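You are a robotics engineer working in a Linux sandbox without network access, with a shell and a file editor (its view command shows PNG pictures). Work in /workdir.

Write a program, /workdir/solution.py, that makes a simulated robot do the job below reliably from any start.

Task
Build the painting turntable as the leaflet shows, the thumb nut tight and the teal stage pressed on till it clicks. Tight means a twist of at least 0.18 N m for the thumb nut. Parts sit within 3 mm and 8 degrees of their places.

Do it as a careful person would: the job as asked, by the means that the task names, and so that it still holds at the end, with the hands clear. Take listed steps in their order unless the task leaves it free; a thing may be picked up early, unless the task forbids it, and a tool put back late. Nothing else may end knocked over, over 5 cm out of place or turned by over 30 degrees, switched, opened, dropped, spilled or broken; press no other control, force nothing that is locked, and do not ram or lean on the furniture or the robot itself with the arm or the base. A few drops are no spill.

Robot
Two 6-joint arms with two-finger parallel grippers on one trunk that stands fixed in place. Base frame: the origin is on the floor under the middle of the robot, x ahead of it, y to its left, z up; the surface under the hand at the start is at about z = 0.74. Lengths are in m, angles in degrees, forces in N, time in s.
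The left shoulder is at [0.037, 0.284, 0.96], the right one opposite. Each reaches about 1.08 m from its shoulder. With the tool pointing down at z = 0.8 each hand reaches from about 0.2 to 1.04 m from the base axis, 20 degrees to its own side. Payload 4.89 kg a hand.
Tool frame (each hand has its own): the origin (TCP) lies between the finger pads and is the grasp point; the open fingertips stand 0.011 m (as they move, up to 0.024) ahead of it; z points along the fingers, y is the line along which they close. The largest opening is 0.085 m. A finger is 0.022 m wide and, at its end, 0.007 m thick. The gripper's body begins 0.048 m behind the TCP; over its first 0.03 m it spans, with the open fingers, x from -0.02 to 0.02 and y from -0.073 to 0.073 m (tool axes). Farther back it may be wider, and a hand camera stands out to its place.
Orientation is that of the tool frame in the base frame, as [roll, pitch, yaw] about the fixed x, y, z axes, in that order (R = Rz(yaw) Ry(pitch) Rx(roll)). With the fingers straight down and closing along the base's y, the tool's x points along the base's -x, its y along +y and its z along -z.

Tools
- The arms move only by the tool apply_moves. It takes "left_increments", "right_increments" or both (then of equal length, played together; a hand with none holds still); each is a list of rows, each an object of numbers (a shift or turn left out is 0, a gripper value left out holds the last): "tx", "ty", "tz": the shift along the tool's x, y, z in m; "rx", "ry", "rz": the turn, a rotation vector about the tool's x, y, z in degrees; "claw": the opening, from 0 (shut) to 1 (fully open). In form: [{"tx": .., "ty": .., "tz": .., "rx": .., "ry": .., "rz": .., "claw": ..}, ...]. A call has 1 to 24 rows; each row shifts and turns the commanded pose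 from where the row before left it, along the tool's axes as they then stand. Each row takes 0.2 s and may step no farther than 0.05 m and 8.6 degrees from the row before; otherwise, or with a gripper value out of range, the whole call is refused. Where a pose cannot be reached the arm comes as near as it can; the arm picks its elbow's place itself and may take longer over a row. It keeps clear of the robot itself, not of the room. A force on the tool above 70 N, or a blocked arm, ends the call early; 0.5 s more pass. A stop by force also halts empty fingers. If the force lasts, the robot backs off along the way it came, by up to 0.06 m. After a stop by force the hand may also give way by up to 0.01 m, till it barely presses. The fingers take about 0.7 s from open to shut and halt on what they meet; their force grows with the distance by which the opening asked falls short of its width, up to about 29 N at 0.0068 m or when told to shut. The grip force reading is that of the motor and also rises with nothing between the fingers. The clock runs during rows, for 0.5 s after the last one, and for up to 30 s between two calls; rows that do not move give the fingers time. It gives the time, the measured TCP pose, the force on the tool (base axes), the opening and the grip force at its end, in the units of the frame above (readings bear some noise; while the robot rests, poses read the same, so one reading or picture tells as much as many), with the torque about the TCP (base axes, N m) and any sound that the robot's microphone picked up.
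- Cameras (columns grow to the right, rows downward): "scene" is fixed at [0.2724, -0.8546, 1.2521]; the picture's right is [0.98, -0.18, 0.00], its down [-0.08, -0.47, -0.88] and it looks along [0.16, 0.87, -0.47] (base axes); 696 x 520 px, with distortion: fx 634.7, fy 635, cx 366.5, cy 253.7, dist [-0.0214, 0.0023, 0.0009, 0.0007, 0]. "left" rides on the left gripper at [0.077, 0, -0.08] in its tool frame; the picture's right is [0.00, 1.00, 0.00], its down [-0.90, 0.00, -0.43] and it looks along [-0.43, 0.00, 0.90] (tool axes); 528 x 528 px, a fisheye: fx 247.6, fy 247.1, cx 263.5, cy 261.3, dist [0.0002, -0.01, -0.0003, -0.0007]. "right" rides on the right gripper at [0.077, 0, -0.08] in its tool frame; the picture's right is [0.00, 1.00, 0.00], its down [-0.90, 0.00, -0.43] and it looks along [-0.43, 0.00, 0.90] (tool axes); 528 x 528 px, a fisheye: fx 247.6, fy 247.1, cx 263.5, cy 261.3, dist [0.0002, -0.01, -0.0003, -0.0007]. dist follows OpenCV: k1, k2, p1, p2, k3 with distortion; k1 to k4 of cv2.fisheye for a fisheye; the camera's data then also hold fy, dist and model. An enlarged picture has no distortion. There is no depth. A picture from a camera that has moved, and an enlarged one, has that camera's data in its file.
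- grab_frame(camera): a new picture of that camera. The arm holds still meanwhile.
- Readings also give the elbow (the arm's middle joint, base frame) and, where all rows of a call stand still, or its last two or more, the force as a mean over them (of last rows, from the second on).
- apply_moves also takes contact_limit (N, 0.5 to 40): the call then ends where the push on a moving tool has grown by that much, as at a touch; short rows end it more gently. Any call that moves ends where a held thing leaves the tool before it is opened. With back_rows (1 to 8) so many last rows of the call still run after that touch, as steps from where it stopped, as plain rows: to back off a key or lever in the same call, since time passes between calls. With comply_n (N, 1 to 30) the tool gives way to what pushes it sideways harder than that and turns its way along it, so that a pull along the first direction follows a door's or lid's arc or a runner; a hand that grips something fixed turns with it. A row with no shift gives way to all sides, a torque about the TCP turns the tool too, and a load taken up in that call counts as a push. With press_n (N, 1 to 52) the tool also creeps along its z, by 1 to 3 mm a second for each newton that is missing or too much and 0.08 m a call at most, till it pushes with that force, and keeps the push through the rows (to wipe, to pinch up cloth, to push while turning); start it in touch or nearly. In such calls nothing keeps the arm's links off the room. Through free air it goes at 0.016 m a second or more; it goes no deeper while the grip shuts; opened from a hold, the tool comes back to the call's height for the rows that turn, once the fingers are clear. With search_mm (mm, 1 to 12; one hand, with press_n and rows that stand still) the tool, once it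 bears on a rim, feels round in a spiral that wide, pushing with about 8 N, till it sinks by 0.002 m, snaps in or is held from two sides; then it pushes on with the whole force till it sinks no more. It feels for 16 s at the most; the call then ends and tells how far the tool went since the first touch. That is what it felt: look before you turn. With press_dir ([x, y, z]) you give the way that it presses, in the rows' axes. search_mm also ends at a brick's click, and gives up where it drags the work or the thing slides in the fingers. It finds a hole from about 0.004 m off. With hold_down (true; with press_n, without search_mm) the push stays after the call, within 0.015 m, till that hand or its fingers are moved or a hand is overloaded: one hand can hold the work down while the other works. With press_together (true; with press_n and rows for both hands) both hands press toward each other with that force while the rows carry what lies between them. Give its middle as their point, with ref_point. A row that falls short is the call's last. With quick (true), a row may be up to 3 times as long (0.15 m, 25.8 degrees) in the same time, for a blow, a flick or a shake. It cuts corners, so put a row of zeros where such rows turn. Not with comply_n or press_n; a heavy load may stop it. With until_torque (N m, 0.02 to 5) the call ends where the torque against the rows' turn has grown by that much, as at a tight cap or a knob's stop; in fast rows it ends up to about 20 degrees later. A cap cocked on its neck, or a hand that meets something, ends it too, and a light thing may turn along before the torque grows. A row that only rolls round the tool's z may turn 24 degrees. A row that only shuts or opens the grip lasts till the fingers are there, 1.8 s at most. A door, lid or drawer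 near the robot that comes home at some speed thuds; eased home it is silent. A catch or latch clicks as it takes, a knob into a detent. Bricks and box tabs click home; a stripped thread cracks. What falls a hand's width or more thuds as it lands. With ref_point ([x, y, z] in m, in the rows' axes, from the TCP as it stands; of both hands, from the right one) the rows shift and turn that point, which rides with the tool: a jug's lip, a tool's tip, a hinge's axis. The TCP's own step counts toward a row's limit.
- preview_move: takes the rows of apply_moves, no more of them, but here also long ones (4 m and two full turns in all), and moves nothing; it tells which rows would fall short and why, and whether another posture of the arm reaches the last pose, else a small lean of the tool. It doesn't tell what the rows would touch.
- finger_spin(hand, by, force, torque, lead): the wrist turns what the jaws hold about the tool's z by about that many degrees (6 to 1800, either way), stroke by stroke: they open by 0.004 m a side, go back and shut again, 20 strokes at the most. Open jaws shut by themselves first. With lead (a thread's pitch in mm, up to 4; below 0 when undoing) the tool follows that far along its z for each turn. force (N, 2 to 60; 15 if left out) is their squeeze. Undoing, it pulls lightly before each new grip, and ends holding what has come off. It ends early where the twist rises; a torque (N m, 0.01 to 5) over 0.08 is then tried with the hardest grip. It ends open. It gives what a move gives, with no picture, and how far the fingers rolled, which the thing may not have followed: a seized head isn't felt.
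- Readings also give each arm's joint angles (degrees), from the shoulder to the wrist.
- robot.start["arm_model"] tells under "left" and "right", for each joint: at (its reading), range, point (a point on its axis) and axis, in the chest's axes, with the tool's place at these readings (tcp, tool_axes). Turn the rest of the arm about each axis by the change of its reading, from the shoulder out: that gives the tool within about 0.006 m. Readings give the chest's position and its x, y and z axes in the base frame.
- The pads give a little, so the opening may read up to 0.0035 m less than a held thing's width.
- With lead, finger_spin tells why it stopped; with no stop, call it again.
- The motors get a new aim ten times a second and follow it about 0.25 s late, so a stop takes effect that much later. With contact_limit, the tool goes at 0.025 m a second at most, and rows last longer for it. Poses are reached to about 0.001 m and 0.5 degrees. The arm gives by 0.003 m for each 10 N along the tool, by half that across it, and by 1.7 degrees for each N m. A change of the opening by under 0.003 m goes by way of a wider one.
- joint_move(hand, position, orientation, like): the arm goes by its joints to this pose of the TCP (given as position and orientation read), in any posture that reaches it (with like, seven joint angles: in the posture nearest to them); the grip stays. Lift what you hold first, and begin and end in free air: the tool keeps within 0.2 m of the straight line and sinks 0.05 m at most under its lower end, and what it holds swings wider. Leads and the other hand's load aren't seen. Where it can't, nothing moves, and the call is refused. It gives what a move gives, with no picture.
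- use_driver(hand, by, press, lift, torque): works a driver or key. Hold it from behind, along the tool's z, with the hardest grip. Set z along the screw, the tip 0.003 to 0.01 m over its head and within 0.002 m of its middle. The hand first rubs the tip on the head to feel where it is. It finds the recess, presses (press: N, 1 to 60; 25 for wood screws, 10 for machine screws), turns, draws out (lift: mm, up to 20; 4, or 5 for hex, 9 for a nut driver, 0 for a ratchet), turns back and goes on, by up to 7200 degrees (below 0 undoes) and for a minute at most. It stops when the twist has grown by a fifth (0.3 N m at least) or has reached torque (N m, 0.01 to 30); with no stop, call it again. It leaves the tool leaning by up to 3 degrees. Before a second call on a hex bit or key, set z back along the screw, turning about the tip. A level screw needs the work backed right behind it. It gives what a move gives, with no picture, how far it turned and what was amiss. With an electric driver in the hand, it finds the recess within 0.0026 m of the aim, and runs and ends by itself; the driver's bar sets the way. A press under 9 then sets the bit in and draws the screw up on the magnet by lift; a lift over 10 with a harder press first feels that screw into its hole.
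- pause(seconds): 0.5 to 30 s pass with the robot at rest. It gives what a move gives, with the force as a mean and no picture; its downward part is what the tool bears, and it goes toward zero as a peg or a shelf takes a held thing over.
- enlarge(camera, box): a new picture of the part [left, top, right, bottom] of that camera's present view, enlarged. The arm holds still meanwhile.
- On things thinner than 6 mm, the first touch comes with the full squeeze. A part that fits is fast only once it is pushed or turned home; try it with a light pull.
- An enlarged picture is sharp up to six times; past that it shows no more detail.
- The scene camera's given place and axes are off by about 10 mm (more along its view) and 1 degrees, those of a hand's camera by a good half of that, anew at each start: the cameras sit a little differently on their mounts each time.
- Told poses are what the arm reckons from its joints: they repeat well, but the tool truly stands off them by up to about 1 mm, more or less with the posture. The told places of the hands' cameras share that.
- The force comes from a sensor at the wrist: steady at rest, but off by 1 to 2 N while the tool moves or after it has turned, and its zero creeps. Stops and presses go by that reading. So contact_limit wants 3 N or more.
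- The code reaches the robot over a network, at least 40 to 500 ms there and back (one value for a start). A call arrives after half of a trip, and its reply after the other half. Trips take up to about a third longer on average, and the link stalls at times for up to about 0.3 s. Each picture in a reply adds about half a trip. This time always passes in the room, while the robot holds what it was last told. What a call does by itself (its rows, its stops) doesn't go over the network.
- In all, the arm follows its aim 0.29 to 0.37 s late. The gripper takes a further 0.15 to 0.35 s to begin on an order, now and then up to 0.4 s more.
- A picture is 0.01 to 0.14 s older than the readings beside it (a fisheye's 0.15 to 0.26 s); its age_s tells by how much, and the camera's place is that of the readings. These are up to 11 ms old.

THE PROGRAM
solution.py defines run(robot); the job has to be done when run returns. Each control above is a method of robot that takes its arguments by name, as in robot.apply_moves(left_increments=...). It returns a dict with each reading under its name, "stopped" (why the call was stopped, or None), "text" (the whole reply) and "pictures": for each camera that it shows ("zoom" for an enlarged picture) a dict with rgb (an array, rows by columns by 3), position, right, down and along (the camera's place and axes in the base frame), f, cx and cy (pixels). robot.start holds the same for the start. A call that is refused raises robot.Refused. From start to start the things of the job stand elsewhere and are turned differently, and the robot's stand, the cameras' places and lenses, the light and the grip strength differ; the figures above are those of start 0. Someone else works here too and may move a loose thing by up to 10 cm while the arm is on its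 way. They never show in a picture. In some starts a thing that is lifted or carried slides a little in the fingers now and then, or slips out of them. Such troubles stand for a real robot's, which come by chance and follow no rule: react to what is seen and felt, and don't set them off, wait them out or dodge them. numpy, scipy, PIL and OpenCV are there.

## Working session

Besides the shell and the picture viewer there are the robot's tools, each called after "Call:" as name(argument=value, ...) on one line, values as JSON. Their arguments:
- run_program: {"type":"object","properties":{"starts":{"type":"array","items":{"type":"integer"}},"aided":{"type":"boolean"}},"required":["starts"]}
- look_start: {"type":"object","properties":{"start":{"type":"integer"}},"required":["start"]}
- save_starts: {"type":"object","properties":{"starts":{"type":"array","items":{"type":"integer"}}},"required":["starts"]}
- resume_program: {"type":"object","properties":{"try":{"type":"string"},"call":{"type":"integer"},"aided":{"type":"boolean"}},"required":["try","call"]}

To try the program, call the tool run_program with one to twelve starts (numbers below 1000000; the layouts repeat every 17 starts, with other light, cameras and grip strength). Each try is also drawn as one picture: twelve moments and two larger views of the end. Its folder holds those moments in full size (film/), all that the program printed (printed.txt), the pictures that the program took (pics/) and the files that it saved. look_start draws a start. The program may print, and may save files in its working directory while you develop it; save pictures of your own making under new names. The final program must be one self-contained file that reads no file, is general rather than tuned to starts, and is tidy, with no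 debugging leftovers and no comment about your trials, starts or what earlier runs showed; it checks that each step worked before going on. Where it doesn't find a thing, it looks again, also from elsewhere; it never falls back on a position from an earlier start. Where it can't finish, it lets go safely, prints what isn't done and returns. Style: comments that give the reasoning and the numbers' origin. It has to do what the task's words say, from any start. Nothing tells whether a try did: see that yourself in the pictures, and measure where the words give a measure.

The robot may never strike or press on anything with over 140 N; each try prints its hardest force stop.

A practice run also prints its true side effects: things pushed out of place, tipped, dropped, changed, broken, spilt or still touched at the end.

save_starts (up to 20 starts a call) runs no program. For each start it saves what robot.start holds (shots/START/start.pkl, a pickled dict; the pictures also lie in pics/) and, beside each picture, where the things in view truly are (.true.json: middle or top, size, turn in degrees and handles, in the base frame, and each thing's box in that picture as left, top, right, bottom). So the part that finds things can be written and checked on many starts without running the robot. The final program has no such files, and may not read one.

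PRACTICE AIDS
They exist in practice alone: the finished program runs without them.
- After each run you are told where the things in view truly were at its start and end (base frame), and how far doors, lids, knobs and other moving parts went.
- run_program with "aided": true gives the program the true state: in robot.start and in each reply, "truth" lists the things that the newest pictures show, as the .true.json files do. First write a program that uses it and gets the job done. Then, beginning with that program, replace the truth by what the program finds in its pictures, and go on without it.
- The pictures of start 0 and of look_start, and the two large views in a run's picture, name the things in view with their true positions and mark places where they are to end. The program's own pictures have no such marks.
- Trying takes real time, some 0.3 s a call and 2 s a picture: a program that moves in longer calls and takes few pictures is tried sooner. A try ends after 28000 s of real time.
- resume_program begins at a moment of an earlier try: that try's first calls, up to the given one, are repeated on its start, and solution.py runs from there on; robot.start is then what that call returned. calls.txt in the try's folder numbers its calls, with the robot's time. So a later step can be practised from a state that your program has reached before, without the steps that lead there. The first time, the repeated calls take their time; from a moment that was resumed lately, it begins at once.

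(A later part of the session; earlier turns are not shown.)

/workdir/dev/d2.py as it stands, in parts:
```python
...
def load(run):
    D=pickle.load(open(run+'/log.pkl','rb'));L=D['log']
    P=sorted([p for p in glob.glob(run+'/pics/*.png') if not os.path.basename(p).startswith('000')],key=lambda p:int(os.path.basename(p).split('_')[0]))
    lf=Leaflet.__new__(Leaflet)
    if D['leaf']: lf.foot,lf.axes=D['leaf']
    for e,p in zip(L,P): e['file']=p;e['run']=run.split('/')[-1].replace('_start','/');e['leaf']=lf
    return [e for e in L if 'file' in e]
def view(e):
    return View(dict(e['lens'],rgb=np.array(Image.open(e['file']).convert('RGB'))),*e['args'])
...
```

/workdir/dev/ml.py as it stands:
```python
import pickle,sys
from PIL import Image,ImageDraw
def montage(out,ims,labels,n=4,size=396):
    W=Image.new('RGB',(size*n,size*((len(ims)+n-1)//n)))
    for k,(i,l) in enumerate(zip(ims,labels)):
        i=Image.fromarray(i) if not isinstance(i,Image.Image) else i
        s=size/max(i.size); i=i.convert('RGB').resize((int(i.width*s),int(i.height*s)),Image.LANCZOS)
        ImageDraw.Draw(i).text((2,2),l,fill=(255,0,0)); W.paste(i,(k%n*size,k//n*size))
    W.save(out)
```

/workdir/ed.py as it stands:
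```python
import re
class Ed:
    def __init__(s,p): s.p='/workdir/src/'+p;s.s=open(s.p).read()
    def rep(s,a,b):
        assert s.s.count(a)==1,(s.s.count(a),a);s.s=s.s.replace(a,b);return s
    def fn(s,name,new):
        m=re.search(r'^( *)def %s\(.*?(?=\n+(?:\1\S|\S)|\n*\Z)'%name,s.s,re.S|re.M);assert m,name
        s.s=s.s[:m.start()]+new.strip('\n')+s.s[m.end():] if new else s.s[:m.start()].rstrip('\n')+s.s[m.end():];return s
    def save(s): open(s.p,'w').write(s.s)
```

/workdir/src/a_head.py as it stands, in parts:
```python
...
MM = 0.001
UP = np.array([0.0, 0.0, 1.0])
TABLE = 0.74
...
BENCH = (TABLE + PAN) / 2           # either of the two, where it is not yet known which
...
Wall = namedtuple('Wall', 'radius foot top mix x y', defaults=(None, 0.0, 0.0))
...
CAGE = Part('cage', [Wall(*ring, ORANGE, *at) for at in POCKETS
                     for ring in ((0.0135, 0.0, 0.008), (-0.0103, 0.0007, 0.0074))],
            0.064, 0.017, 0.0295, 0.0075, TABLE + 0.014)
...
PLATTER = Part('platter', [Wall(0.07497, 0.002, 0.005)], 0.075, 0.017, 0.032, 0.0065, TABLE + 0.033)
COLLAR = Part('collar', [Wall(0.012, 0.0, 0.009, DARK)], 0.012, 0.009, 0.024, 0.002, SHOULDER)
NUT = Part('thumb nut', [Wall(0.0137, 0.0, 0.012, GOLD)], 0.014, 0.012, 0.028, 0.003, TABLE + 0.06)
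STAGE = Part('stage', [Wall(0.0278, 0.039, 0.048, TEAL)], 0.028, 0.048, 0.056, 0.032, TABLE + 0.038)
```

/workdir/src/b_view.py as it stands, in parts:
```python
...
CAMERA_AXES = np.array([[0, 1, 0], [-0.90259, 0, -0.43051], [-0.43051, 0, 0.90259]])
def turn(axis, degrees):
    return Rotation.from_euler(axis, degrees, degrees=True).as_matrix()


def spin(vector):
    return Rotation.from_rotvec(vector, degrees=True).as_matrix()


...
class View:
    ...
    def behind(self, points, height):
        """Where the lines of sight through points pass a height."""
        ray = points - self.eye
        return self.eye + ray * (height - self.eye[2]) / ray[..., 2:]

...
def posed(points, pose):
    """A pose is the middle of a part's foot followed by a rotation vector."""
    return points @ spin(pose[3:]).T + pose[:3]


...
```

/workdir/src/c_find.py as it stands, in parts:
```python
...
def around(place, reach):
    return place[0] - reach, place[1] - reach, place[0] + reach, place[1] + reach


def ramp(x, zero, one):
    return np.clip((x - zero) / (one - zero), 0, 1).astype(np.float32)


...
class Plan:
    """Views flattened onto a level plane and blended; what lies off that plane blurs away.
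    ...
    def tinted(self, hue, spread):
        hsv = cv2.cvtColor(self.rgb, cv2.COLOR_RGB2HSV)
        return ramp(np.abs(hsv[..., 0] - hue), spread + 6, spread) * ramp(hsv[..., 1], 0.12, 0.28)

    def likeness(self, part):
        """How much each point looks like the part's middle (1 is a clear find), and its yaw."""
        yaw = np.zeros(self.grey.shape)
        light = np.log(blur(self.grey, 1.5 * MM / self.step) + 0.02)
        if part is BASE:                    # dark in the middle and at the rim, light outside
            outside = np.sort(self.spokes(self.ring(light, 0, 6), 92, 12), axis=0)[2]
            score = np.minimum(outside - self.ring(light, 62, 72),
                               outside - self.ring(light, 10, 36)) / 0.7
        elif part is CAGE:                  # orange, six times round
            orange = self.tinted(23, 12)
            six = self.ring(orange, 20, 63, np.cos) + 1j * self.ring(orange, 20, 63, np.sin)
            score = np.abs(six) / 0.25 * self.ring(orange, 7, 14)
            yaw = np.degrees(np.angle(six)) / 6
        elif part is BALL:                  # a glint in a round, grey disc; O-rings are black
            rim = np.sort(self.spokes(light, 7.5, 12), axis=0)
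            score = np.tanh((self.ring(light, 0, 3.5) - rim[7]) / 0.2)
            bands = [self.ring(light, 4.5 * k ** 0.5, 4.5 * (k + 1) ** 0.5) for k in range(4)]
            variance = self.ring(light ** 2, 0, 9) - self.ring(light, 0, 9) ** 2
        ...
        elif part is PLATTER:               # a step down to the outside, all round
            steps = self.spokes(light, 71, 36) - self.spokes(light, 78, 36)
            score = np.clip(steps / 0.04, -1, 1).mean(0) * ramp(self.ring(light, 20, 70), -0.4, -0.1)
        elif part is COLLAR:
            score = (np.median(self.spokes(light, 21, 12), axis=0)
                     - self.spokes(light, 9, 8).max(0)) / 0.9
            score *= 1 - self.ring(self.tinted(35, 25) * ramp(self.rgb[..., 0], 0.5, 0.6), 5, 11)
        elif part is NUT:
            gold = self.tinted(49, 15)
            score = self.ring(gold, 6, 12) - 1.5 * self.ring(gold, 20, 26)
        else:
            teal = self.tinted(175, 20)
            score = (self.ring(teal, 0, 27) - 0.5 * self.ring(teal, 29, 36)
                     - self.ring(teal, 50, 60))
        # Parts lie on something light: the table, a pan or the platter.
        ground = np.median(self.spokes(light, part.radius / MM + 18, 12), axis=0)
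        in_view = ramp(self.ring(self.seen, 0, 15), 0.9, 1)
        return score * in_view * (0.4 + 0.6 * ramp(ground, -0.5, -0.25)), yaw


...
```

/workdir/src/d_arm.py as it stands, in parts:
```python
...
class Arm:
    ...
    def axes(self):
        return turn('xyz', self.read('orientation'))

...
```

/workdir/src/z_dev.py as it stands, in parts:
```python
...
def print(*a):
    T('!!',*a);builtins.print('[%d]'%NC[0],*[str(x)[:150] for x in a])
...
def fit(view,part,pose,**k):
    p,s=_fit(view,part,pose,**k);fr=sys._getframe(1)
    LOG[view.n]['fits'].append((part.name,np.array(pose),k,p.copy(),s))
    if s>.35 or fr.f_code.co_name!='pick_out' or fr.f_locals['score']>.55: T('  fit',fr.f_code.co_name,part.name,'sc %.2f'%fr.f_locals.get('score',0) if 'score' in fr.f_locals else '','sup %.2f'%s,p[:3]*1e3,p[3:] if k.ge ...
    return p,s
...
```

Call:
run_program(starts=[22,32,23,43,44,29,31,35], aided=true)

```text
start 22: the program ran to its end; ended at 1068 s after 590 calls; force stops 0; side effects: none; picture: runs/017_start22/film.png
truly, at the start (base frame, m): turntable base middle [0.506, -0.15, 0.774], turned 14.0 degrees; ball cage middle [0.427, 0.159, 0.752], turned 89.0 degrees; steel ball middle [0.53, 0.247, 0.753], turned -111.0 degrees; steel ball middle [0.375, 0.04, 0.753], turned 72.0 degrees; steel ball middle [0.301, -0.147, 0.749], turned 97.0 degrees; steel ball middle [0.64, 0.216, 0.749], turned -136.0 degrees; steel ball middle [0.464, -0.031, 0.749], turned -5.0 degrees; steel ball middle [0.357, -0.117, 0.749], turned -88.0 degrees; turntable platter middle [0.526, -0.454, 0.752], turned 113.0 degrees; spindle collar middle [0.382, -0.213, 0.744], turned 88.0 degrees; thumb nut middle [0.305, -0.359, 0.746], turned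 97.0 degrees; painting stage middle [0.291, -0.447, 0.764], turned 97.0 degrees; bearing pan middle [0.454, 0.135, 0.745], turned -90.0 degrees; platter pan middle [0.469, -0.415, 0.745], turned -90.0 degrees; turntable leaflet middle [0.776, -0.192, 0.873], turned -102.0 degrees; red hose plug middle [0.722, 0.31, 0.785], turned -90.0 degrees
truly, at the end (base frame, m): turntable base middle [0.506, -0.15, 0.774], turned 14.0 degrees; ball cage middle [0.505, -0.15, 0.762], turned 88.0 degrees; steel ball middle [0.504, -0.199, 0.763], turned 37.0 degrees; steel ball middle [0.507, -0.099, 0.763], turned 157.0 degrees; steel ball middle [0.462, -0.173, 0.763], turned 98.0 degrees; steel ball middle [0.549, -0.125, 0.763], turned -4.0 degrees; steel ball middle [0.464, -0.124, 0.763], turned -90.0 degrees; turntable platter middle [0.506, -0.15, 0.781], turned 9.0 degrees; spindle collar middle [0.506, -0.15, 0.795], turned 79.0 degrees; thumb nut middle [0.303, -0.323, 0.754], turned -178.0 degrees; painting stage middle [0.291, -0.447, 0.764], turned 97.0 degrees; platter pan middle [0.469, -0.415, 0.745], turned -90.0 degrees; yellow air hose middle [0.614, 0.575, 0.754]; red air hose middle [0.591, 0.4, 0.751]; blue air hose middle [0.626, 0.405, 0.755]; yellow hose plug middle [0.722, 0.535, 0.785], turned -90.0 degrees
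[82] ball: DROP r 230 z 753 tilt 7
[100] ball: DROP r 126 z 749 tilt 0
[262] platter: DROP r 280 z 752 tilt 0
[306] collar: DROP r 28 z 782 tilt 0
[354] thumb nut: DROP r 267 z 754 tilt 90
[405] thumb nut: none is to be seen
[449] thumb nut: none is to be seen
[493] thumb nut: none is to be seen
[537] thumb nut: none is to be seen
[581] thumb nut: none is to be seen
[587] Stopped: the thumb nut would not go on. Not done: start the thumb nut; tighten the thumb nut; set the stage on the platter; press the stage till it cl
real 1595 sim 1068 pics 208

start 32: the program ran to its end; ended at 964 s after 601 calls; force stops 0; side effects: none; picture: runs/017_start32/film.png
truly, at the start (base frame, m): turntable base middle [0.396, 0.032, 0.774], turned 47.0 degrees; ball cage middle [0.315, 0.35, 0.752], turned -72.0 degrees; steel ball middle [0.554, 0.138, 0.749], turned 123.0 degrees; steel ball middle [0.424, 0.242, 0.753], turned -98.0 degrees; steel ball middle [0.536, -0.006, 0.749], turned -107.0 degrees; steel ball middle [0.461, 0.204, 0.753], turned -103.0 degrees; steel ball middle [0.425, 0.367, 0.753], turned -126.0 degrees; steel ball middle [0.261, 0.134, 0.749], turned 127.0 degrees; turntable platter middle [0.477, -0.288, 0.752], turned -17.0 degrees; spindle collar middle [0.403, -0.424, 0.744], turned 5.0 degrees; thumb nut middle [0.258, -0.082, 0.746], turned -97.0 degrees; painting stage middle [0.303, -0.253, 0.768], turned -33.0 degrees; turntable leaflet middle [0.718, -0.072, 0.873], turned -82.0 degrees; platter pan middle [0.419, -0.265, 0.745], turned -90.0 degrees; red hose plug middle [0.672, 0.46, 0.785], turned -90.0 degrees; bearing pan middle [0.389, 0.31, 0.745], turned -89.0 degrees
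truly, at the end (base frame, m): turntable base middle [0.396, 0.032, 0.774], turned 47.0 degrees; ball cage middle [0.396, 0.033, 0.762], turned -77.0 degrees; steel ball middle [0.359, -0.001, 0.763], turned 136.0 degrees; steel ball middle [0.385, 0.081, 0.763], turned -164.0 degrees; steel ball middle [0.443, 0.018, 0.763], turned -107.0 degrees; steel ball middle [0.432, 0.066, 0.763], turned 1.0 degrees; steel ball middle [0.347, 0.047, 0.763], turned -146.0 degrees; steel ball middle [0.407, -0.016, 0.763], turned -88.0 degrees; turntable platter middle [0.414, -0.13, 0.758], turned -86.0 degrees; spindle collar middle [0.403, -0.424, 0.744], turned 5.0 degrees; thumb nut middle [0.258, -0.082, 0.746], turned -97.0 degrees; painting stage middle [0.303, -0.253, 0.768], turned -33.0 degrees; red air hose middle [0.541, 0.55, 0.751]; blue air hose middle [0.576, 0.555, 0.755]; blue hose plug middle [0.672, 0.515, 0.785], turned -90.0 degrees; yellow air hose middle [0.564, 0.725, 0.754]
[51] cage: DROP r 328 z 752 tilt 0
[99] ball: DROP r 92 z 749 tilt 66
[120] ball: DROP r 145 z 749 tilt 0
[300] ball: the fingers missed it
[346] platter: DROP r 163 z 758 tilt 8
[399] platter: none is to be seen
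[448] platter: none is to be seen
[496] platter: none is to be seen
[546] platter: none is to be seen
[594] platter: none is to be seen
[598] Stopped: the platter would not go on. Not done: set the platter on the balls; set the collar on the spindle; start the thumb nut; tighten the thumb nu
real 1481 sim 964 pics 215

start 23: the program ran to its end; ended at 1258 s after 737 calls; force stops 0; side effects: none; picture: runs/017_start23/film.png
truly, at the start (base frame, m): turntable base middle [0.595, -0.108, 0.774], turned 167.0 degrees; ball cage middle [0.494, 0.175, 0.752], turned -78.0 degrees; steel ball middle [0.464, 0.025, 0.749], turned -142.0 degrees; steel ball middle [0.694, 0.343, 0.749], turned -107.0 degrees; steel ball middle [0.664, 0.091, 0.753], turned -79.0 degrees; steel ball middle [0.43, -0.057, 0.749], turned -169.0 degrees; steel ball middle [0.6, 0.023, 0.749], turned -117.0 degrees; steel ball middle [0.563, 0.205, 0.753], turned -150.0 degrees; turntable platter middle [0.588, -0.401, 0.752], turned -180.0 degrees; spindle collar middle [0.445, -0.112, 0.744], turned 5.0 degrees; thumb nut middle [0.39, -0.271, 0.746], turned -71.0 degrees; painting stage middle [0.396, -0.442, 0.764], turned 50.0 degrees; bearing pan middle [0.554, 0.185, 0.745], turned -90.0 degrees; platter pan middle [0.569, -0.365, 0.745], turned -90.0 degrees; red hose plug middle [0.822, 0.36, 0.785], turned -90.0 degrees; red air hose middle [0.691, 0.45, 0.751]
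truly, at the end (base frame, m): turntable base middle [0.668, -0.112, 0.774], turned 165.0 degrees; ball cage middle [0.668, -0.112, 0.762], turned -78.0 degrees; steel ball middle [0.715, -0.128, 0.763], turned 179.0 degrees; steel ball middle [0.706, -0.079, 0.763], turned -158.0 degrees; steel ball middle [0.658, -0.063, 0.763], turned -166.0 degrees; steel ball middle [0.631, -0.146, 0.763], turned -139.0 degrees; turntable platter middle [0.669, -0.112, 0.781], turned 90.0 degrees; spindle collar middle [0.668, -0.112, 0.795], turned 14.0 degrees; thumb nut middle [0.668, -0.112, 0.806], turned 180.0 degrees; painting stage middle [0.551, -0.118, 0.764], turned 110.0 degrees; platter pan middle [0.569, -0.365, 0.745], turned -90.0 degrees; red air hose middle [0.691, 0.45, 0.751]; yellow air hose middle [0.714, 0.625, 0.754]; blue air hose middle [0.726, 0.455, 0.755]
[82] ball: DROP r 246 z 749 tilt 1
[99] ball: DROP r 245 z 749 tilt 2
[249] platter: DROP r 300 z 752 tilt 0
[298] collar: DROP r 32 z 782 tilt 0
[344] thumb nut: DROP r 229 z 746 tilt 0
[485] stage: DROP r 117 z 764 tilt 180
[536] stage: none is to be seen
[584] stage: none is to be seen
[632] stage: none is to be seen
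[680] stage: none is to be seen
[728] stage: none is to be seen
[734] Stopped: the stage would not go on. Not done: set the stage on the platter; press the stage till it clicks.
real 2039 sim 1258 pics 239

start 43: the program ran to its end; ended at 1354 s after 777 calls; force stops 0; side effects: none; picture: runs/017_start43/film.png
truly, at the start (base frame, m): turntable base middle [0.516, -0.124, 0.774], turned 103.0 degrees; ball cage middle [0.419, 0.175, 0.752], turned 3.0 degrees; steel ball middle [0.51, 0.282, 0.753], turned -43.0 degrees; steel ball middle [0.586, 0.018, 0.749], turned 110.0 degrees; steel ball middle [0.324, 0.089, 0.753], turned -30.0 degrees; steel ball middle [0.648, 0.157, 0.749], turned 121.0 degrees; steel ball middle [0.647, 0.248, 0.749], turned 89.0 degrees; steel ball middle [0.405, 0.3, 0.753], turned 105.0 degrees; turntable platter middle [0.541, -0.408, 0.752], turned 105.0 degrees; spindle collar middle [0.334, -0.104, 0.744], turned 92.0 degrees; thumb nut middle [0.299, -0.436, 0.746], turned 66.0 degrees; painting stage middle [0.366, -0.469, 0.768], turned -79.0 degrees; red hose plug middle [0.722, 0.36, 0.785], turned -90.0 degrees; blue hose plug middle [0.722, 0.415, 0.785], turned -90.0 degrees; blue hose plug middle [0.722, 0.495, 0.785], turned -90.0 degrees; blue air hose middle [0.626, 0.455, 0.755]
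truly, at the end (base frame, m): turntable base middle [0.515, -0.124, 0.774], turned 103.0 degrees; ball cage middle [0.516, -0.124, 0.762], turned 6.0 degrees; steel ball middle [0.536, -0.078, 0.763], turned -67.0 degrees; steel ball middle [0.496, -0.17, 0.763], turned 147.0 degrees; steel ball middle [0.546, -0.164, 0.763], turned 2.0 degrees; steel ball middle [0.567, -0.118, 0.763], turned -164.0 degrees; turntable platter middle [0.515, -0.124, 0.781], turned 15.0 degrees; spindle collar middle [0.515, -0.123, 0.795], turned 77.0 degrees; thumb nut middle [0.515, -0.124, 0.806], turned -90.0 degrees; painting stage middle [0.42, -0.286, 0.769], turned -126.0 degrees; red air hose middle [0.591, 0.45, 0.751]; platter pan middle [0.475, -0.369, 0.745], turned -90.0 degrees; yellow air hose middle [0.614, 0.625, 0.754]; blue air hose middle [0.626, 0.455, 0.755]; red hose plug middle [0.722, 0.54, 0.785], turned -90.0 degrees; yellow hose plug middle [0.722, 0.585, 0.785], turned -90.0 degrees
[87] ball: DROP r 286 z 753 tilt 4
[107] ball: DROP r 158 z 749 tilt 0
[312] collar: it is no longer where it was seen
[335] collar: DROP r 225 z 744 tilt 0
[396] thumb nut: DROP r 217 z 750 tilt 0
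[562] stage: DROP r 287 z 768 tilt 0
[585] stage: DROP r 188 z 769 tilt 80
[636] stage: none is to be seen
[680] stage: none is to be seen
[724] stage: none is to be seen
[768] stage: none is to be seen
[774] Stopped: the stage would not go on. Not done: set the stage on the platter; press the stage till it clicks.
real 2186 sim 1354 pics 238

start 44: the program ran to its end; ended at 1269 s after 696 calls; force stops 0; side effects: none; picture: runs/017_start44/film.png
truly, at the start (base frame, m): turntable base middle [0.484, 0.01, 0.774], turned -90.0 degrees; ball cage middle [0.379, 0.248, 0.752], turned 17.0 degrees; steel ball middle [0.607, 0.078, 0.749], turned 17.0 degrees; steel ball middle [0.376, 0.022, 0.749], turned -31.0 degrees; steel ball middle [0.554, 0.231, 0.753], turned -152.0 degrees; steel ball middle [0.36, 0.103, 0.749], turned -98.0 degrees; steel ball middle [0.508, 0.126, 0.749], turned 89.0 degrees; steel ball middle [0.604, -0.038, 0.749], turned 47.0 degrees; turntable platter middle [0.524, -0.255, 0.752], turned -90.0 degrees; spindle collar middle [0.605, -0.112, 0.744], turned -62.0 degrees; thumb nut middle [0.479, -0.365, 0.75], turned 162.0 degrees; painting stage middle [0.286, -0.126, 0.764], turned 21.0 degrees; turntable leaflet middle [0.764, -0.06, 0.873], turned -95.0 degrees; platter pan middle [0.469, -0.265, 0.745], turned -90.0 degrees; red hose plug middle [0.721, 0.46, 0.785], turned -90.0 degrees; blue hose plug middle [0.721, 0.515, 0.785], turned -90.0 degrees
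truly, at the end (base frame, m): turntable base middle [0.484, 0.009, 0.774], turned -91.0 degrees; ball cage middle [0.483, 0.009, 0.762], turned 11.0 degrees; steel ball middle [0.532, 0.018, 0.763], turned 16.0 degrees; steel ball middle [0.434, -0.001, 0.763], turned -32.0 degrees; steel ball middle [0.451, 0.046, 0.763], turned -110.0 degrees; steel ball middle [0.467, -0.039, 0.763], turned 18.0 degrees; steel ball middle [0.5, 0.056, 0.763], turned 130.0 degrees; steel ball middle [0.515, -0.029, 0.763], turned -96.0 degrees; turntable platter middle [0.484, 0.009, 0.781], turned 169.0 degrees; spindle collar middle [0.483, 0.009, 0.795], turned 42.0 degrees; thumb nut middle [0.484, 0.009, 0.806], turned -24.0 degrees; painting stage middle [0.395, -0.057, 0.764], turned -72.0 degrees; red air hose middle [0.591, 0.55, 0.751]; blue air hose middle [0.625, 0.555, 0.755]; bearing pan middle [0.445, 0.311, 0.745], turned -87.0 degrees; blue hose plug middle [0.721, 0.515, 0.785], turned -90.0 degrees
[54] cage: DROP r 1 z 762 tilt 0
[75] ball: DROP r 111 z 749 tilt 48
[95] ball: DROP r 141 z 749 tilt 0
[253] platter: DROP r 252 z 752 tilt 0
[297] collar: DROP r 141 z 744 tilt 0
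[344] thumb nut: DROP r 366 z 750 tilt 0
[480] stage: DROP r 165 z 764 tilt 0
[505] stage: DROP r 111 z 764 tilt 180
[555] stage: none is to be seen
[599] stage: none is to be seen
[643] stage: none is to be seen
[687] stage: none is to be seen
[693] Stopped: the stage would not go on. Not done: set the stage on the platter; press the stage till it clicks.
real 2069 sim 1268 pics 221

start 29: the program ran to its end; ended at 899 s after 525 calls; force stops 0; side effects: none; picture: runs/017_start29/film.png
truly, at the start (base frame, m): turntable base middle [0.602, -0.086, 0.774], turned -84.0 degrees; ball cage middle [0.483, 0.189, 0.752], turned 26.0 degrees; steel ball middle [0.639, 0.151, 0.753], turned -113.0 degrees; steel ball middle [0.743, 0.198, 0.749], turned 91.0 degrees; steel ball middle [0.561, -0.207, 0.749], turned 12.0 degrees; steel ball middle [0.641, 0.085, 0.753], turned 47.0 degrees; steel ball middle [0.437, 0.102, 0.753], turned -121.0 degrees; steel ball middle [0.469, 0.013, 0.749], turned -119.0 degrees; turntable platter middle [0.629, -0.363, 0.752], turned -89.0 degrees; spindle collar middle [0.68, -0.204, 0.744], turned -163.0 degrees; thumb nut middle [0.394, -0.427, 0.746], turned 16.0 degrees; painting stage middle [0.506, -0.322, 0.768], turned 2.0 degrees; platter pan middle [0.574, -0.374, 0.745], turned -89.0 degrees; bearing pan middle [0.554, 0.185, 0.745], turned -90.0 degrees; red hose plug middle [0.822, 0.36, 0.785], turned -90.0 degrees; red air hose middle [0.691, 0.45, 0.751]
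truly, at the end (base frame, m): turntable base middle [0.602, -0.086, 0.774], turned -84.0 degrees; ball cage middle [0.602, -0.086, 0.762], turned 26.0 degrees; steel ball middle [0.605, -0.035, 0.763], turned 22.0 degrees; steel ball middle [0.56, -0.058, 0.763], turned 87.0 degrees; steel ball middle [0.643, -0.113, 0.763], turned 7.0 degrees; steel ball middle [0.647, -0.065, 0.763], turned 127.0 degrees; steel ball middle [0.597, -0.136, 0.763], turned -20.0 degrees; steel ball middle [0.556, -0.108, 0.763], turned -128.0 degrees; turntable platter middle [0.604, -0.221, 0.763], turned -171.0 degrees; spindle collar middle [0.68, -0.204, 0.744], turned -163.0 degrees; thumb nut middle [0.394, -0.427, 0.746], turned 16.0 degrees; painting stage middle [0.506, -0.322, 0.768], turned 2.0 degrees; platter pan middle [0.574, -0.374, 0.745], turned -89.0 degrees; red air hose middle [0.691, 0.45, 0.751]; blue air hose middle [0.726, 0.455, 0.755]
[85] ball: DROP r 176 z 753 tilt 1
[104] ball: DROP r 176 z 753 tilt 7
[255] platter: DROP r 135 z 763 tilt 6
[308] platter: none is to be seen
[362] platter: none is to be seen
[412] platter: none is to be seen
[466] platter: none is to be seen
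[518] platter: none is to be seen
[522] Stopped: the platter would not go on. Not done: set the platter on the balls; set the collar on the spindle; start the thumb nut; tighten the thumb nu
real 1410 sim 900 pics 196

start 31: the program ran to its end; ended at 728 s after 402 calls; force stops 0; side effects: none; picture: runs/017_start31/film.png
truly, at the start (base frame, m): turntable base middle [0.571, -0.062, 0.774], turned -4.0 degrees; ball cage middle [0.444, 0.225, 0.752], turned -78.0 degrees; steel ball middle [0.637, 0.05, 0.749], turned -82.0 degrees; steel ball middle [0.661, 0.207, 0.749], turned 16.0 degrees; steel ball middle [0.413, 0.065, 0.749], turned 164.0 degrees; steel ball middle [0.353, 0.005, 0.749], turned -12.0 degrees; steel ball middle [0.484, 0.333, 0.753], turned -147.0 degrees; steel ball middle [0.402, -0.077, 0.749], turned 120.0 degrees; turntable platter middle [0.574, -0.305, 0.752], turned -90.0 degrees; spindle collar middle [0.395, -0.508, 0.744], turned 174.0 degrees; thumb nut middle [0.418, -0.274, 0.75], turned -147.0 degrees; painting stage middle [0.339, -0.366, 0.764], turned 162.0 degrees; platter pan middle [0.519, -0.315, 0.745], turned -90.0 degrees; bearing pan middle [0.504, 0.235, 0.745], turned -90.0 degrees; red hose plug middle [0.771, 0.41, 0.785], turned -90.0 degrees; blue hose plug middle [0.771, 0.465, 0.785], turned -90.0 degrees
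truly, at the end (base frame, m): turntable base middle [0.571, -0.062, 0.774], turned -4.0 degrees; ball cage middle [0.57, -0.061, 0.762], turned -74.0 degrees; steel ball middle [0.619, -0.074, 0.763], turned -82.0 degrees; steel ball middle [0.521, -0.049, 0.763], turned -124.0 degrees; steel ball middle [0.746, 0.453, 0.749], turned 7.0 degrees; steel ball middle [0.605, -0.025, 0.763], turned 5.0 degrees; steel ball middle [0.536, -0.097, 0.763], turned -55.0 degrees; steel ball middle [0.557, -0.012, 0.763], turned 76.0 degrees; turntable platter middle [0.574, -0.305, 0.752], turned -90.0 degrees; spindle collar middle [0.395, -0.508, 0.744], turned 174.0 degrees; thumb nut middle [0.418, -0.274, 0.75], turned -147.0 degrees; painting stage middle [0.339, -0.366, 0.764], turned 162.0 degrees; red air hose middle [0.641, 0.5, 0.751]; blue air hose middle [0.675, 0.507, 0.755]; platter pan middle [0.519, -0.315, 0.745], turned -90.0 degrees; yellow air hose middle [0.663, 0.675, 0.754]
[51] cage: DROP r 314 z 752 tilt 0
[101] ball: DROP r 130 z 749 tilt 0
[121] ball: DROP r 130 z 749 tilt 1
[253] ball: the hand met something on its way
[266] ball: the hand met something on its way
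[279] ball: the hand met something on its way
[297] ball: the hand met something on its way
[309] ball: the hand met something on its way
[324] ball: the hand met something on its way
[337] ball: the hand met something on its way
[352] ball: the hand met something on its way
[365] ball: the hand met something on its way
[378] ball: the hand met something on its way
[396] ball: the hand met something on its way
[398] Stopped: the balls would not go in. Not done: put six balls in the cage; set the platter on the balls; set the collar on the spindle; start the thumb 
real 1105 sim 728 pics 109

start 35: the program ran to its end; ended at 1391 s after 790 calls; force stops 0; side effects: none; picture: runs/017_start35/film.png
truly, at the start (base frame, m): turntable base middle [0.538, -0.037, 0.774], turned 180.0 degrees; ball cage middle [0.453, 0.274, 0.752], turned -146.0 degrees; steel ball middle [0.592, 0.328, 0.753], turned -45.0 degrees; steel ball middle [0.343, 0.065, 0.749], turned -42.0 degrees; steel ball middle [0.344, -0.018, 0.749], turned -18.0 degrees; steel ball middle [0.442, 0.076, 0.749], turned -97.0 degrees; steel ball middle [0.592, 0.308, 0.753], turned 91.0 degrees; steel ball middle [0.355, -0.071, 0.749], turned -158.0 degrees; turntable platter middle [0.574, -0.305, 0.752], turned -90.0 degrees; spindle collar middle [0.342, -0.143, 0.744], turned 45.0 degrees; thumb nut middle [0.561, -0.509, 0.746], turned -113.0 degrees; painting stage middle [0.413, -0.312, 0.768], turned 87.0 degrees; platter pan middle [0.519, -0.315, 0.745], turned -90.0 degrees; bearing pan middle [0.515, 0.236, 0.745], turned -90.0 degrees; turntable leaflet middle [0.815, -0.047, 0.873], turned -99.0 degrees; red hose plug middle [0.771, 0.41, 0.785], turned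 -90.0 degrees
truly, at the end (base frame, m): turntable base middle [0.538, -0.037, 0.774], turned 180.0 degrees; ball cage middle [0.538, -0.037, 0.762], turned -144.0 degrees; steel ball middle [0.497, -0.066, 0.763], turned 22.0 degrees; steel ball middle [0.584, -0.057, 0.763], turned -53.0 degrees; steel ball middle [0.578, -0.007, 0.763], turned -22.0 degrees; steel ball middle [0.492, -0.016, 0.763], turned 119.0 degrees; steel ball middle [0.533, 0.013, 0.763], turned 138.0 degrees; turntable platter middle [0.574, -0.305, 0.752], turned -90.0 degrees; spindle collar middle [0.342, -0.143, 0.744], turned 45.0 degrees; thumb nut middle [0.561, -0.509, 0.746], turned -113.0 degrees; painting stage middle [0.413, -0.312, 0.768], turned 87.0 degrees; red air hose middle [0.641, 0.5, 0.751]; blue air hose middle [0.675, 0.505, 0.755]; platter pan middle [0.519, -0.315, 0.745], turned -90.0 degrees; yellow air hose middle [0.663, 0.675, 0.754]; blue hose plug middle [0.771, 0.545, 0.785], turned -90.0 degrees
[81] ball: DROP r 187 z 749 tilt 0
[100] ball: DROP r 221 z 749 tilt 4
[261] ball: none is to be seen
[313] ball: none is to be seen
[365] ball: none is to be seen
[417] ball: none is to be seen
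[469] ball: none is to be seen
[521] ball: none is to be seen
[573] ball: none is to be seen
[627] ball: none is to be seen
[681] ball: none is to be seen
[733] ball: none is to be seen
[785] ball: none is to be seen
[787] Stopped: the balls would not go in. Not done: put six balls in the cage; set the platter on the balls; set the collar on the spindle; start the thumb 
real 1913 sim 1391 pics 288
```

```bash
cd /workdir; grep -B7 -m1 "fingers missed" runs/017_start32/trace.txt | cut -c1-150;  grep -A8 "platter: DROP" runs/017_start{32,29}/trace.txt -h| grep pick_out | cut -c1-150; python3 - <<'EOF'
import sys; sys.path.insert(0,'/workdir/dev')
from d2 import *
E=[]
for s,c in((22,354),(32,346),(29,255),(23,485),(43,585),(44,505),(31,256),(32,286)):
    E.append([e for e in load('/workdir/runs/017_start%d'%s) if e['call']>c and e['tag']=='look_down'][0])
montage('/workdir/m1.png',[np.array(Image.open(e['file']).convert('RGB')) for e in E],['%s %d'%(e['run'],e['call']) for e in E],4,380)
EOF
```

```text
[288 495]   fit pick_out ball sc 0.94 sup 0.88 [288.2 418.7 737.6]  d [ 0.1  0.1 -4.4] err [ 0.2  0.7 -5.9] tilt 121
[290 497]   fit pick_out ball sc 0.39 sup 0.75 [288.1 418.2 742.8]  d [-0.9 -0.6  0.8] err [ 0.1  0.2 -0.7] tilt 121
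[290 497] grips left ball [(-80, 34, 6), (70, 32, -6), (0, 16, -3)]
[293 505]   fit measure_closely ball  sup 0.92 [288.  418.  743.4]  d [-0.3 -0.1  1.4] err [ 0.   0.  -0.1] tilt 121
[298 510] align [-0.3  0.3  0.1]
[299 513] lower False short 0.4 F [-0.4  0.   0.5] 
[300 515] fingers 0.0 -> 0.0 F [ 0.2 -2.2  5.2] T -0.02 z 776.9 G 25.7
[300 515] !! ball: the fingers missed it
[352 610]   fit pick_out platter sc 0.96 sup 0.24 [ 413.  -131.   751.8]  d [-2.4  3.1  9.8] err [-1.  -1.   2.3] tilt 8
[352 610]   fit pick_out platter sc 0.60 sup 0.08 [280.7 -65.1 751.7]  d [ 9.3 -2.1  9.7] err [-133.3   64.9    2.2] tilt 8
[354 611]   fit pick_out platter sc 0.96 sup 0.17 [ 412.3 -130.9  752.8]  d [-2.1  5.3 10.8] err [-1.7 -0.9  3.3] tilt 8
[354 611]   fit pick_out platter sc 0.59 sup 0.07 [280.1 -66.  746.7]  d [ 6.  -6.4  4.7] err [-133.9   64.    -2.8] tilt 8
[356 614]   fit pick_out platter sc 0.94 sup 0.26 [ 414.  -130.4  753.9]  d [ 1.3  5.5 11.9] err [-0.  -0.4  4.4] tilt 8
[261 445]   fit pick_out platter sc 0.99 sup 0.30 [ 604.9 -218.5  751.9]  d [-1.7  1.5  9.9] err [ 0.9  2.5 -2.6] tilt 6
[263 448]   fit pick_out platter sc 0.60 sup 0.54 [ 604.4 -221.2  756.9]  d [-1.2  5.  14.9] err [ 0.4 -0.2  2.4] tilt 6
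[265 451]   fit pick_out platter sc 0.96 sup 0.36 [ 604.3 -218.5  756.5]  d [-1.9 -2.6 14.5] err [0.3 2.5 2. ] tilt 6
[267 453]   fit pick_out platter sc 0.98 sup 0.12 [ 606.9 -219.1  749.7]  d [-4.2  3.6  7.7] err [ 2.9  1.9 -4.8] tilt 6
[269 456]   fit pick_out platter sc 1.00 sup 0.24 [ 604.2 -219.5  747.1]  d [-1.2  2.8  5.1] err [ 0.2  1.5 -7.4] tilt 6
```

View /workdir/m1.png

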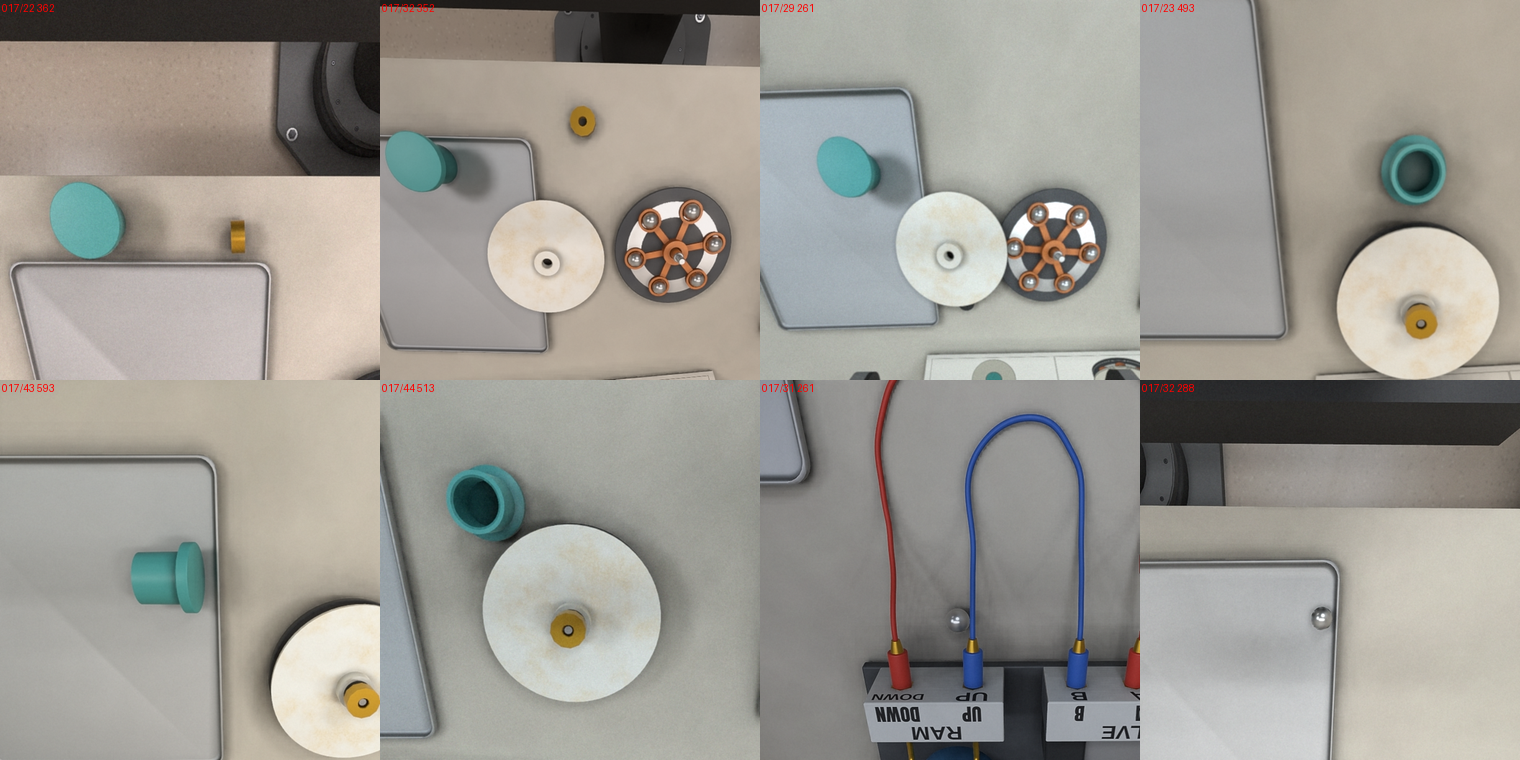

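```bash
cd /workdir; cp -r src /tmp/src_016; cat >> src/c_find.py <<'EOF'


def fallen(view, part, area, floor):
    """Poses in which a small part, askew or fallen over, would fill a patch of its colour."""
    plan = Plan([view], floor + part.radius, area, 0.7 * MM)
    _, patches, sizes, middles = cv2.connectedComponentsWithStats(
        (plan.coloured(part) > 0.5).astype(np.uint8))
    a = np.linspace(0, 2 * np.pi, 24, endpoint=False)
    drums = [(wall.radius, wall.foot, wall.top) for wall in part.walls + [SLEEVE] * (part is STAGE)]
    shape = np.array([[(radius * np.cos(t), radius * np.sin(t), z) for t in a for z in heights]
                      for radius, *heights in drums])
    attitudes = [(0, 180)] * (part is STAGE) + [
        (yaw, tilt) for yaw in range(-180, 180, 6)
        for tilt in ([15, 80] if part is STAGE else [20] + [90] * (abs(yaw + 3) < 90))]

    def match(patch, yaw, tilt):
        """The pose with this attitude that is centred on the patch, and how well the two overlap."""
        pose = np.r_[area[:2] + middles[patch][::-1] * plan.step, 0, turn('z', yaw)[:, 1] * -tilt]
        pose[2] = floor - posed(shape, pose)[..., 2].min()
        for _ in range(2):
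            mask = np.zeros(patches.shape, np.uint8)
            cells = (view.behind(posed(shape, pose), floor + part.radius)[..., :2] - area[:2]) / plan.step
            for drum in np.round(cells[..., ::-1]).astype(np.int32):
                cv2.fillConvexPoly(mask, cv2.convexHull(drum), 1)
            inside = cv2.findNonZero(mask)
            if inside is None:
                return 0, pose
            pose[:2] += (middles[patch] - inside[:, 0].mean(0))[::-1] * plan.step
        common = (patches[mask > 0] == patch).sum()
        return common / (len(inside) + sizes[patch, -1] - common), pose

    shares = sizes[:, -1] * plan.step ** 2 / (np.pi * part.radius ** 2)
    best = [max((match(patch, *attitude) for attitude in attitudes), key=lambda item: item[0])
            for patch in np.flatnonzero((shares > 0.4) & (shares < 2))]
    return [(overlap, pose) for overlap, pose in best if overlap > 0.5]
EOF
python3 - <<'EOF'
from ed import Ed
Ed('a_head.py').rep("0.056, 0.032, TABLE + 0.038)\n","0.056, 0.032, TABLE + 0.038)\nSLEEVE = Wall(0.022, 0.0, 0.039)     # under the stage's top\n").save()
Ed('c_find.py').rep("""    def likeness(self""","""    def coloured(self, part):
        if part is COLLAR:
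            return ramp(self.grey, 0.55, 0.45)
        return self.tinted(*{CAGE.name: (23, 12), NUT.name: (49, 15), STAGE.name: (175, 20)}[part.name])

    def likeness(self""").rep("self.tinted(23, 12)","self.coloured(CAGE)").rep("self.tinted(49, 15)","self.coloured(NUT)").rep("teal = self.tinted(175, 20)","teal = self.coloured(STAGE)").save()
EOF
cat > dev/t_fall.py <<'EOF'
import sys,time; sys.path.insert(0,'/workdir/dev')
from d2 import *
for s,c,p in((22,354,NUT),(23,485,STAGE),(43,585,STAGE),(44,505,STAGE),(22,354,COLLAR)):
    o=[];t0=time.time()
    for e in [e for e in load('/workdir/runs/017_start%d'%s) if e['call']>c and e['tag']=='look_down'][:18]:
        v=view(e);L=v.lens;h,w=v.rgb.shape[:2]
        d=np.array([(w/2-L['cx'])/L['f'],(h/2-L['cy'])/L['f'],1])@(v.axes@spin(v.mount[3:])@CAMERA_AXES.T).T
        place=v.behind(v.eye+d,TABLE)
        t=[t for t in e['truth'] if t['name'].split()[-1]==p.name.split()[-1]]
        for ov,q in fallen(v,p,around(place,.16),BENCH):
            c_=posed(UP*p.height/2,q);er=(c_-t[0]['centre'])*1e3 if t else np.array([999.])
            o.append('%.2f/%.0f/%.0f %s'%(ov,norm(q[3:]),np.degrees(np.arctan2(q[3],-q[4])),er.round() if norm(er)<20 else 'F'))
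    print(s,p.name,'%.1fs'%(time.time()-t0),' | '.join(o))
for s,c in((32,346),(29,255)):
    for e in [e for e in load('/workdir/runs/017_start%d'%s) if e['call']>c and e['tag']=='look_down'][:5]:
        v=view(e);n,g,k,p,su=e['fits'][0]
        for i in range(2):
            p,s2=fit(v,PLATTER,p,reach=6*MM,rise=.01,tilt=6);print(s,'%.2f %.2f'%(su,s2),p[:3]*1e3,p[3:],end=' ')
        print()
EOF
OMP_NUM_THREADS=1 python3 dev/t_fall.py
```

```text
22 thumb nut 1.6s 0.89/90/-84 [ 0. -1.  2.] | 0.91/90/-84 [ 0. -1.  2.]
23 stage 2.1s 0.92/180/-0 [-0. -1.  2.] | 0.64/80/-108 F | 0.55/80/-120 F | 0.99/180/-0 [-0.  0.  2.] | 0.97/180/-0 [-1. -0.  2.] | 0.66/80/102 [ 2. 12.  4.]
43 stage 2.1s 0.94/80/-90 [-0. -1. -1.] | 0.78/15/162 F | 0.64/15/156 F | 0.92/80/-90 [-1. -0. -1.] | 0.76/80/168 [-0. 14. -1.] | 0.93/80/-90 [-0. -1. -1.] | 0.92/15/90 [-1.  4.  2.]
44 stage 2.0s 0.95/180/-0 [-1. -0.  2.] | 0.92/180/-0 [0. 0. 2.] | 0.95/180/-0 [-0. -2.  2.] | 0.95/180/-0 [-1.  0.  2.] | 0.97/180/-0 [-1. -1.  2.]
22 collar 2.7s 0.74/90/84 F | 0.75/20/90 F | 0.83/20/-18 F | 0.87/20/-66 F | 0.62/20/-30 F | 0.81/20/-84 F | 0.54/90/-72 F
32 0.24 1.00 [ 413.54 -131.22  749.88] [-7.73  0.05  0.  ] 32 0.24 1.00 [ 413.54 -131.22  749.89] [-7.73  0.05  0.  ] 
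32 0.17 1.00 [ 413.52 -131.35  749.16] [-7.61  0.23  0.  ] 32 0.17 1.00 [ 413.52 -131.35  749.16] [-7.61  0.23  0.  ] 
32 0.26 1.00 [ 413.69 -131.02  749.77] [-7.44  0.07  0.  ] 32 0.26 1.00 [ 413.69 -131.02  749.77] [-7.45  0.07  0.  ] 
32 0.70 1.00 [ 413.9  -131.26  749.71] [-7.81  0.29  0.  ] 32 0.70 1.00 [ 413.9  -131.26  749.71] [-7.82  0.29  0.  ] 
32 0.22 1.00 [ 413.31 -130.96  750.08] [-7.76  0.43  0.  ] 32 0.22 1.00 [ 413.31 -130.96  750.08] [-7.76  0.43  0.  ] 
29 0.30 0.98 [ 603.9  -219.44  754.84] [6.15 0.18 0.  ] 29 0.30 0.98 [ 603.9  -219.44  754.84] [6.15 0.17 0.  ] 
29 0.54 0.82 [ 604.6  -219.36  753.92] [5.58 0.38 0.  ] 29 0.54 0.82 [ 604.6  -219.36  753.91] [5.58 0.38 0.  ] 
29 0.36 0.99 [ 604.36 -219.44  755.22] [6.29 0.14 0.  ] 29 0.36 0.99 [ 604.36 -219.44  755.23] [6.28 0.15 0.  ] 
29 0.12 0.96 [ 603.89 -219.66  754.67] [5.96 0.11 0.  ] 29 0.12 0.96 [ 603.89 -219.66  754.66] [5.96 0.11 0.  ] 
29 0.24 0.97 [ 604.2  -219.09  754.62] [6.4  0.14 0.  ] 29 0.24 0.97 [ 604.2  -219.09  754.63] [6.4  0.14 0.  ] 
```

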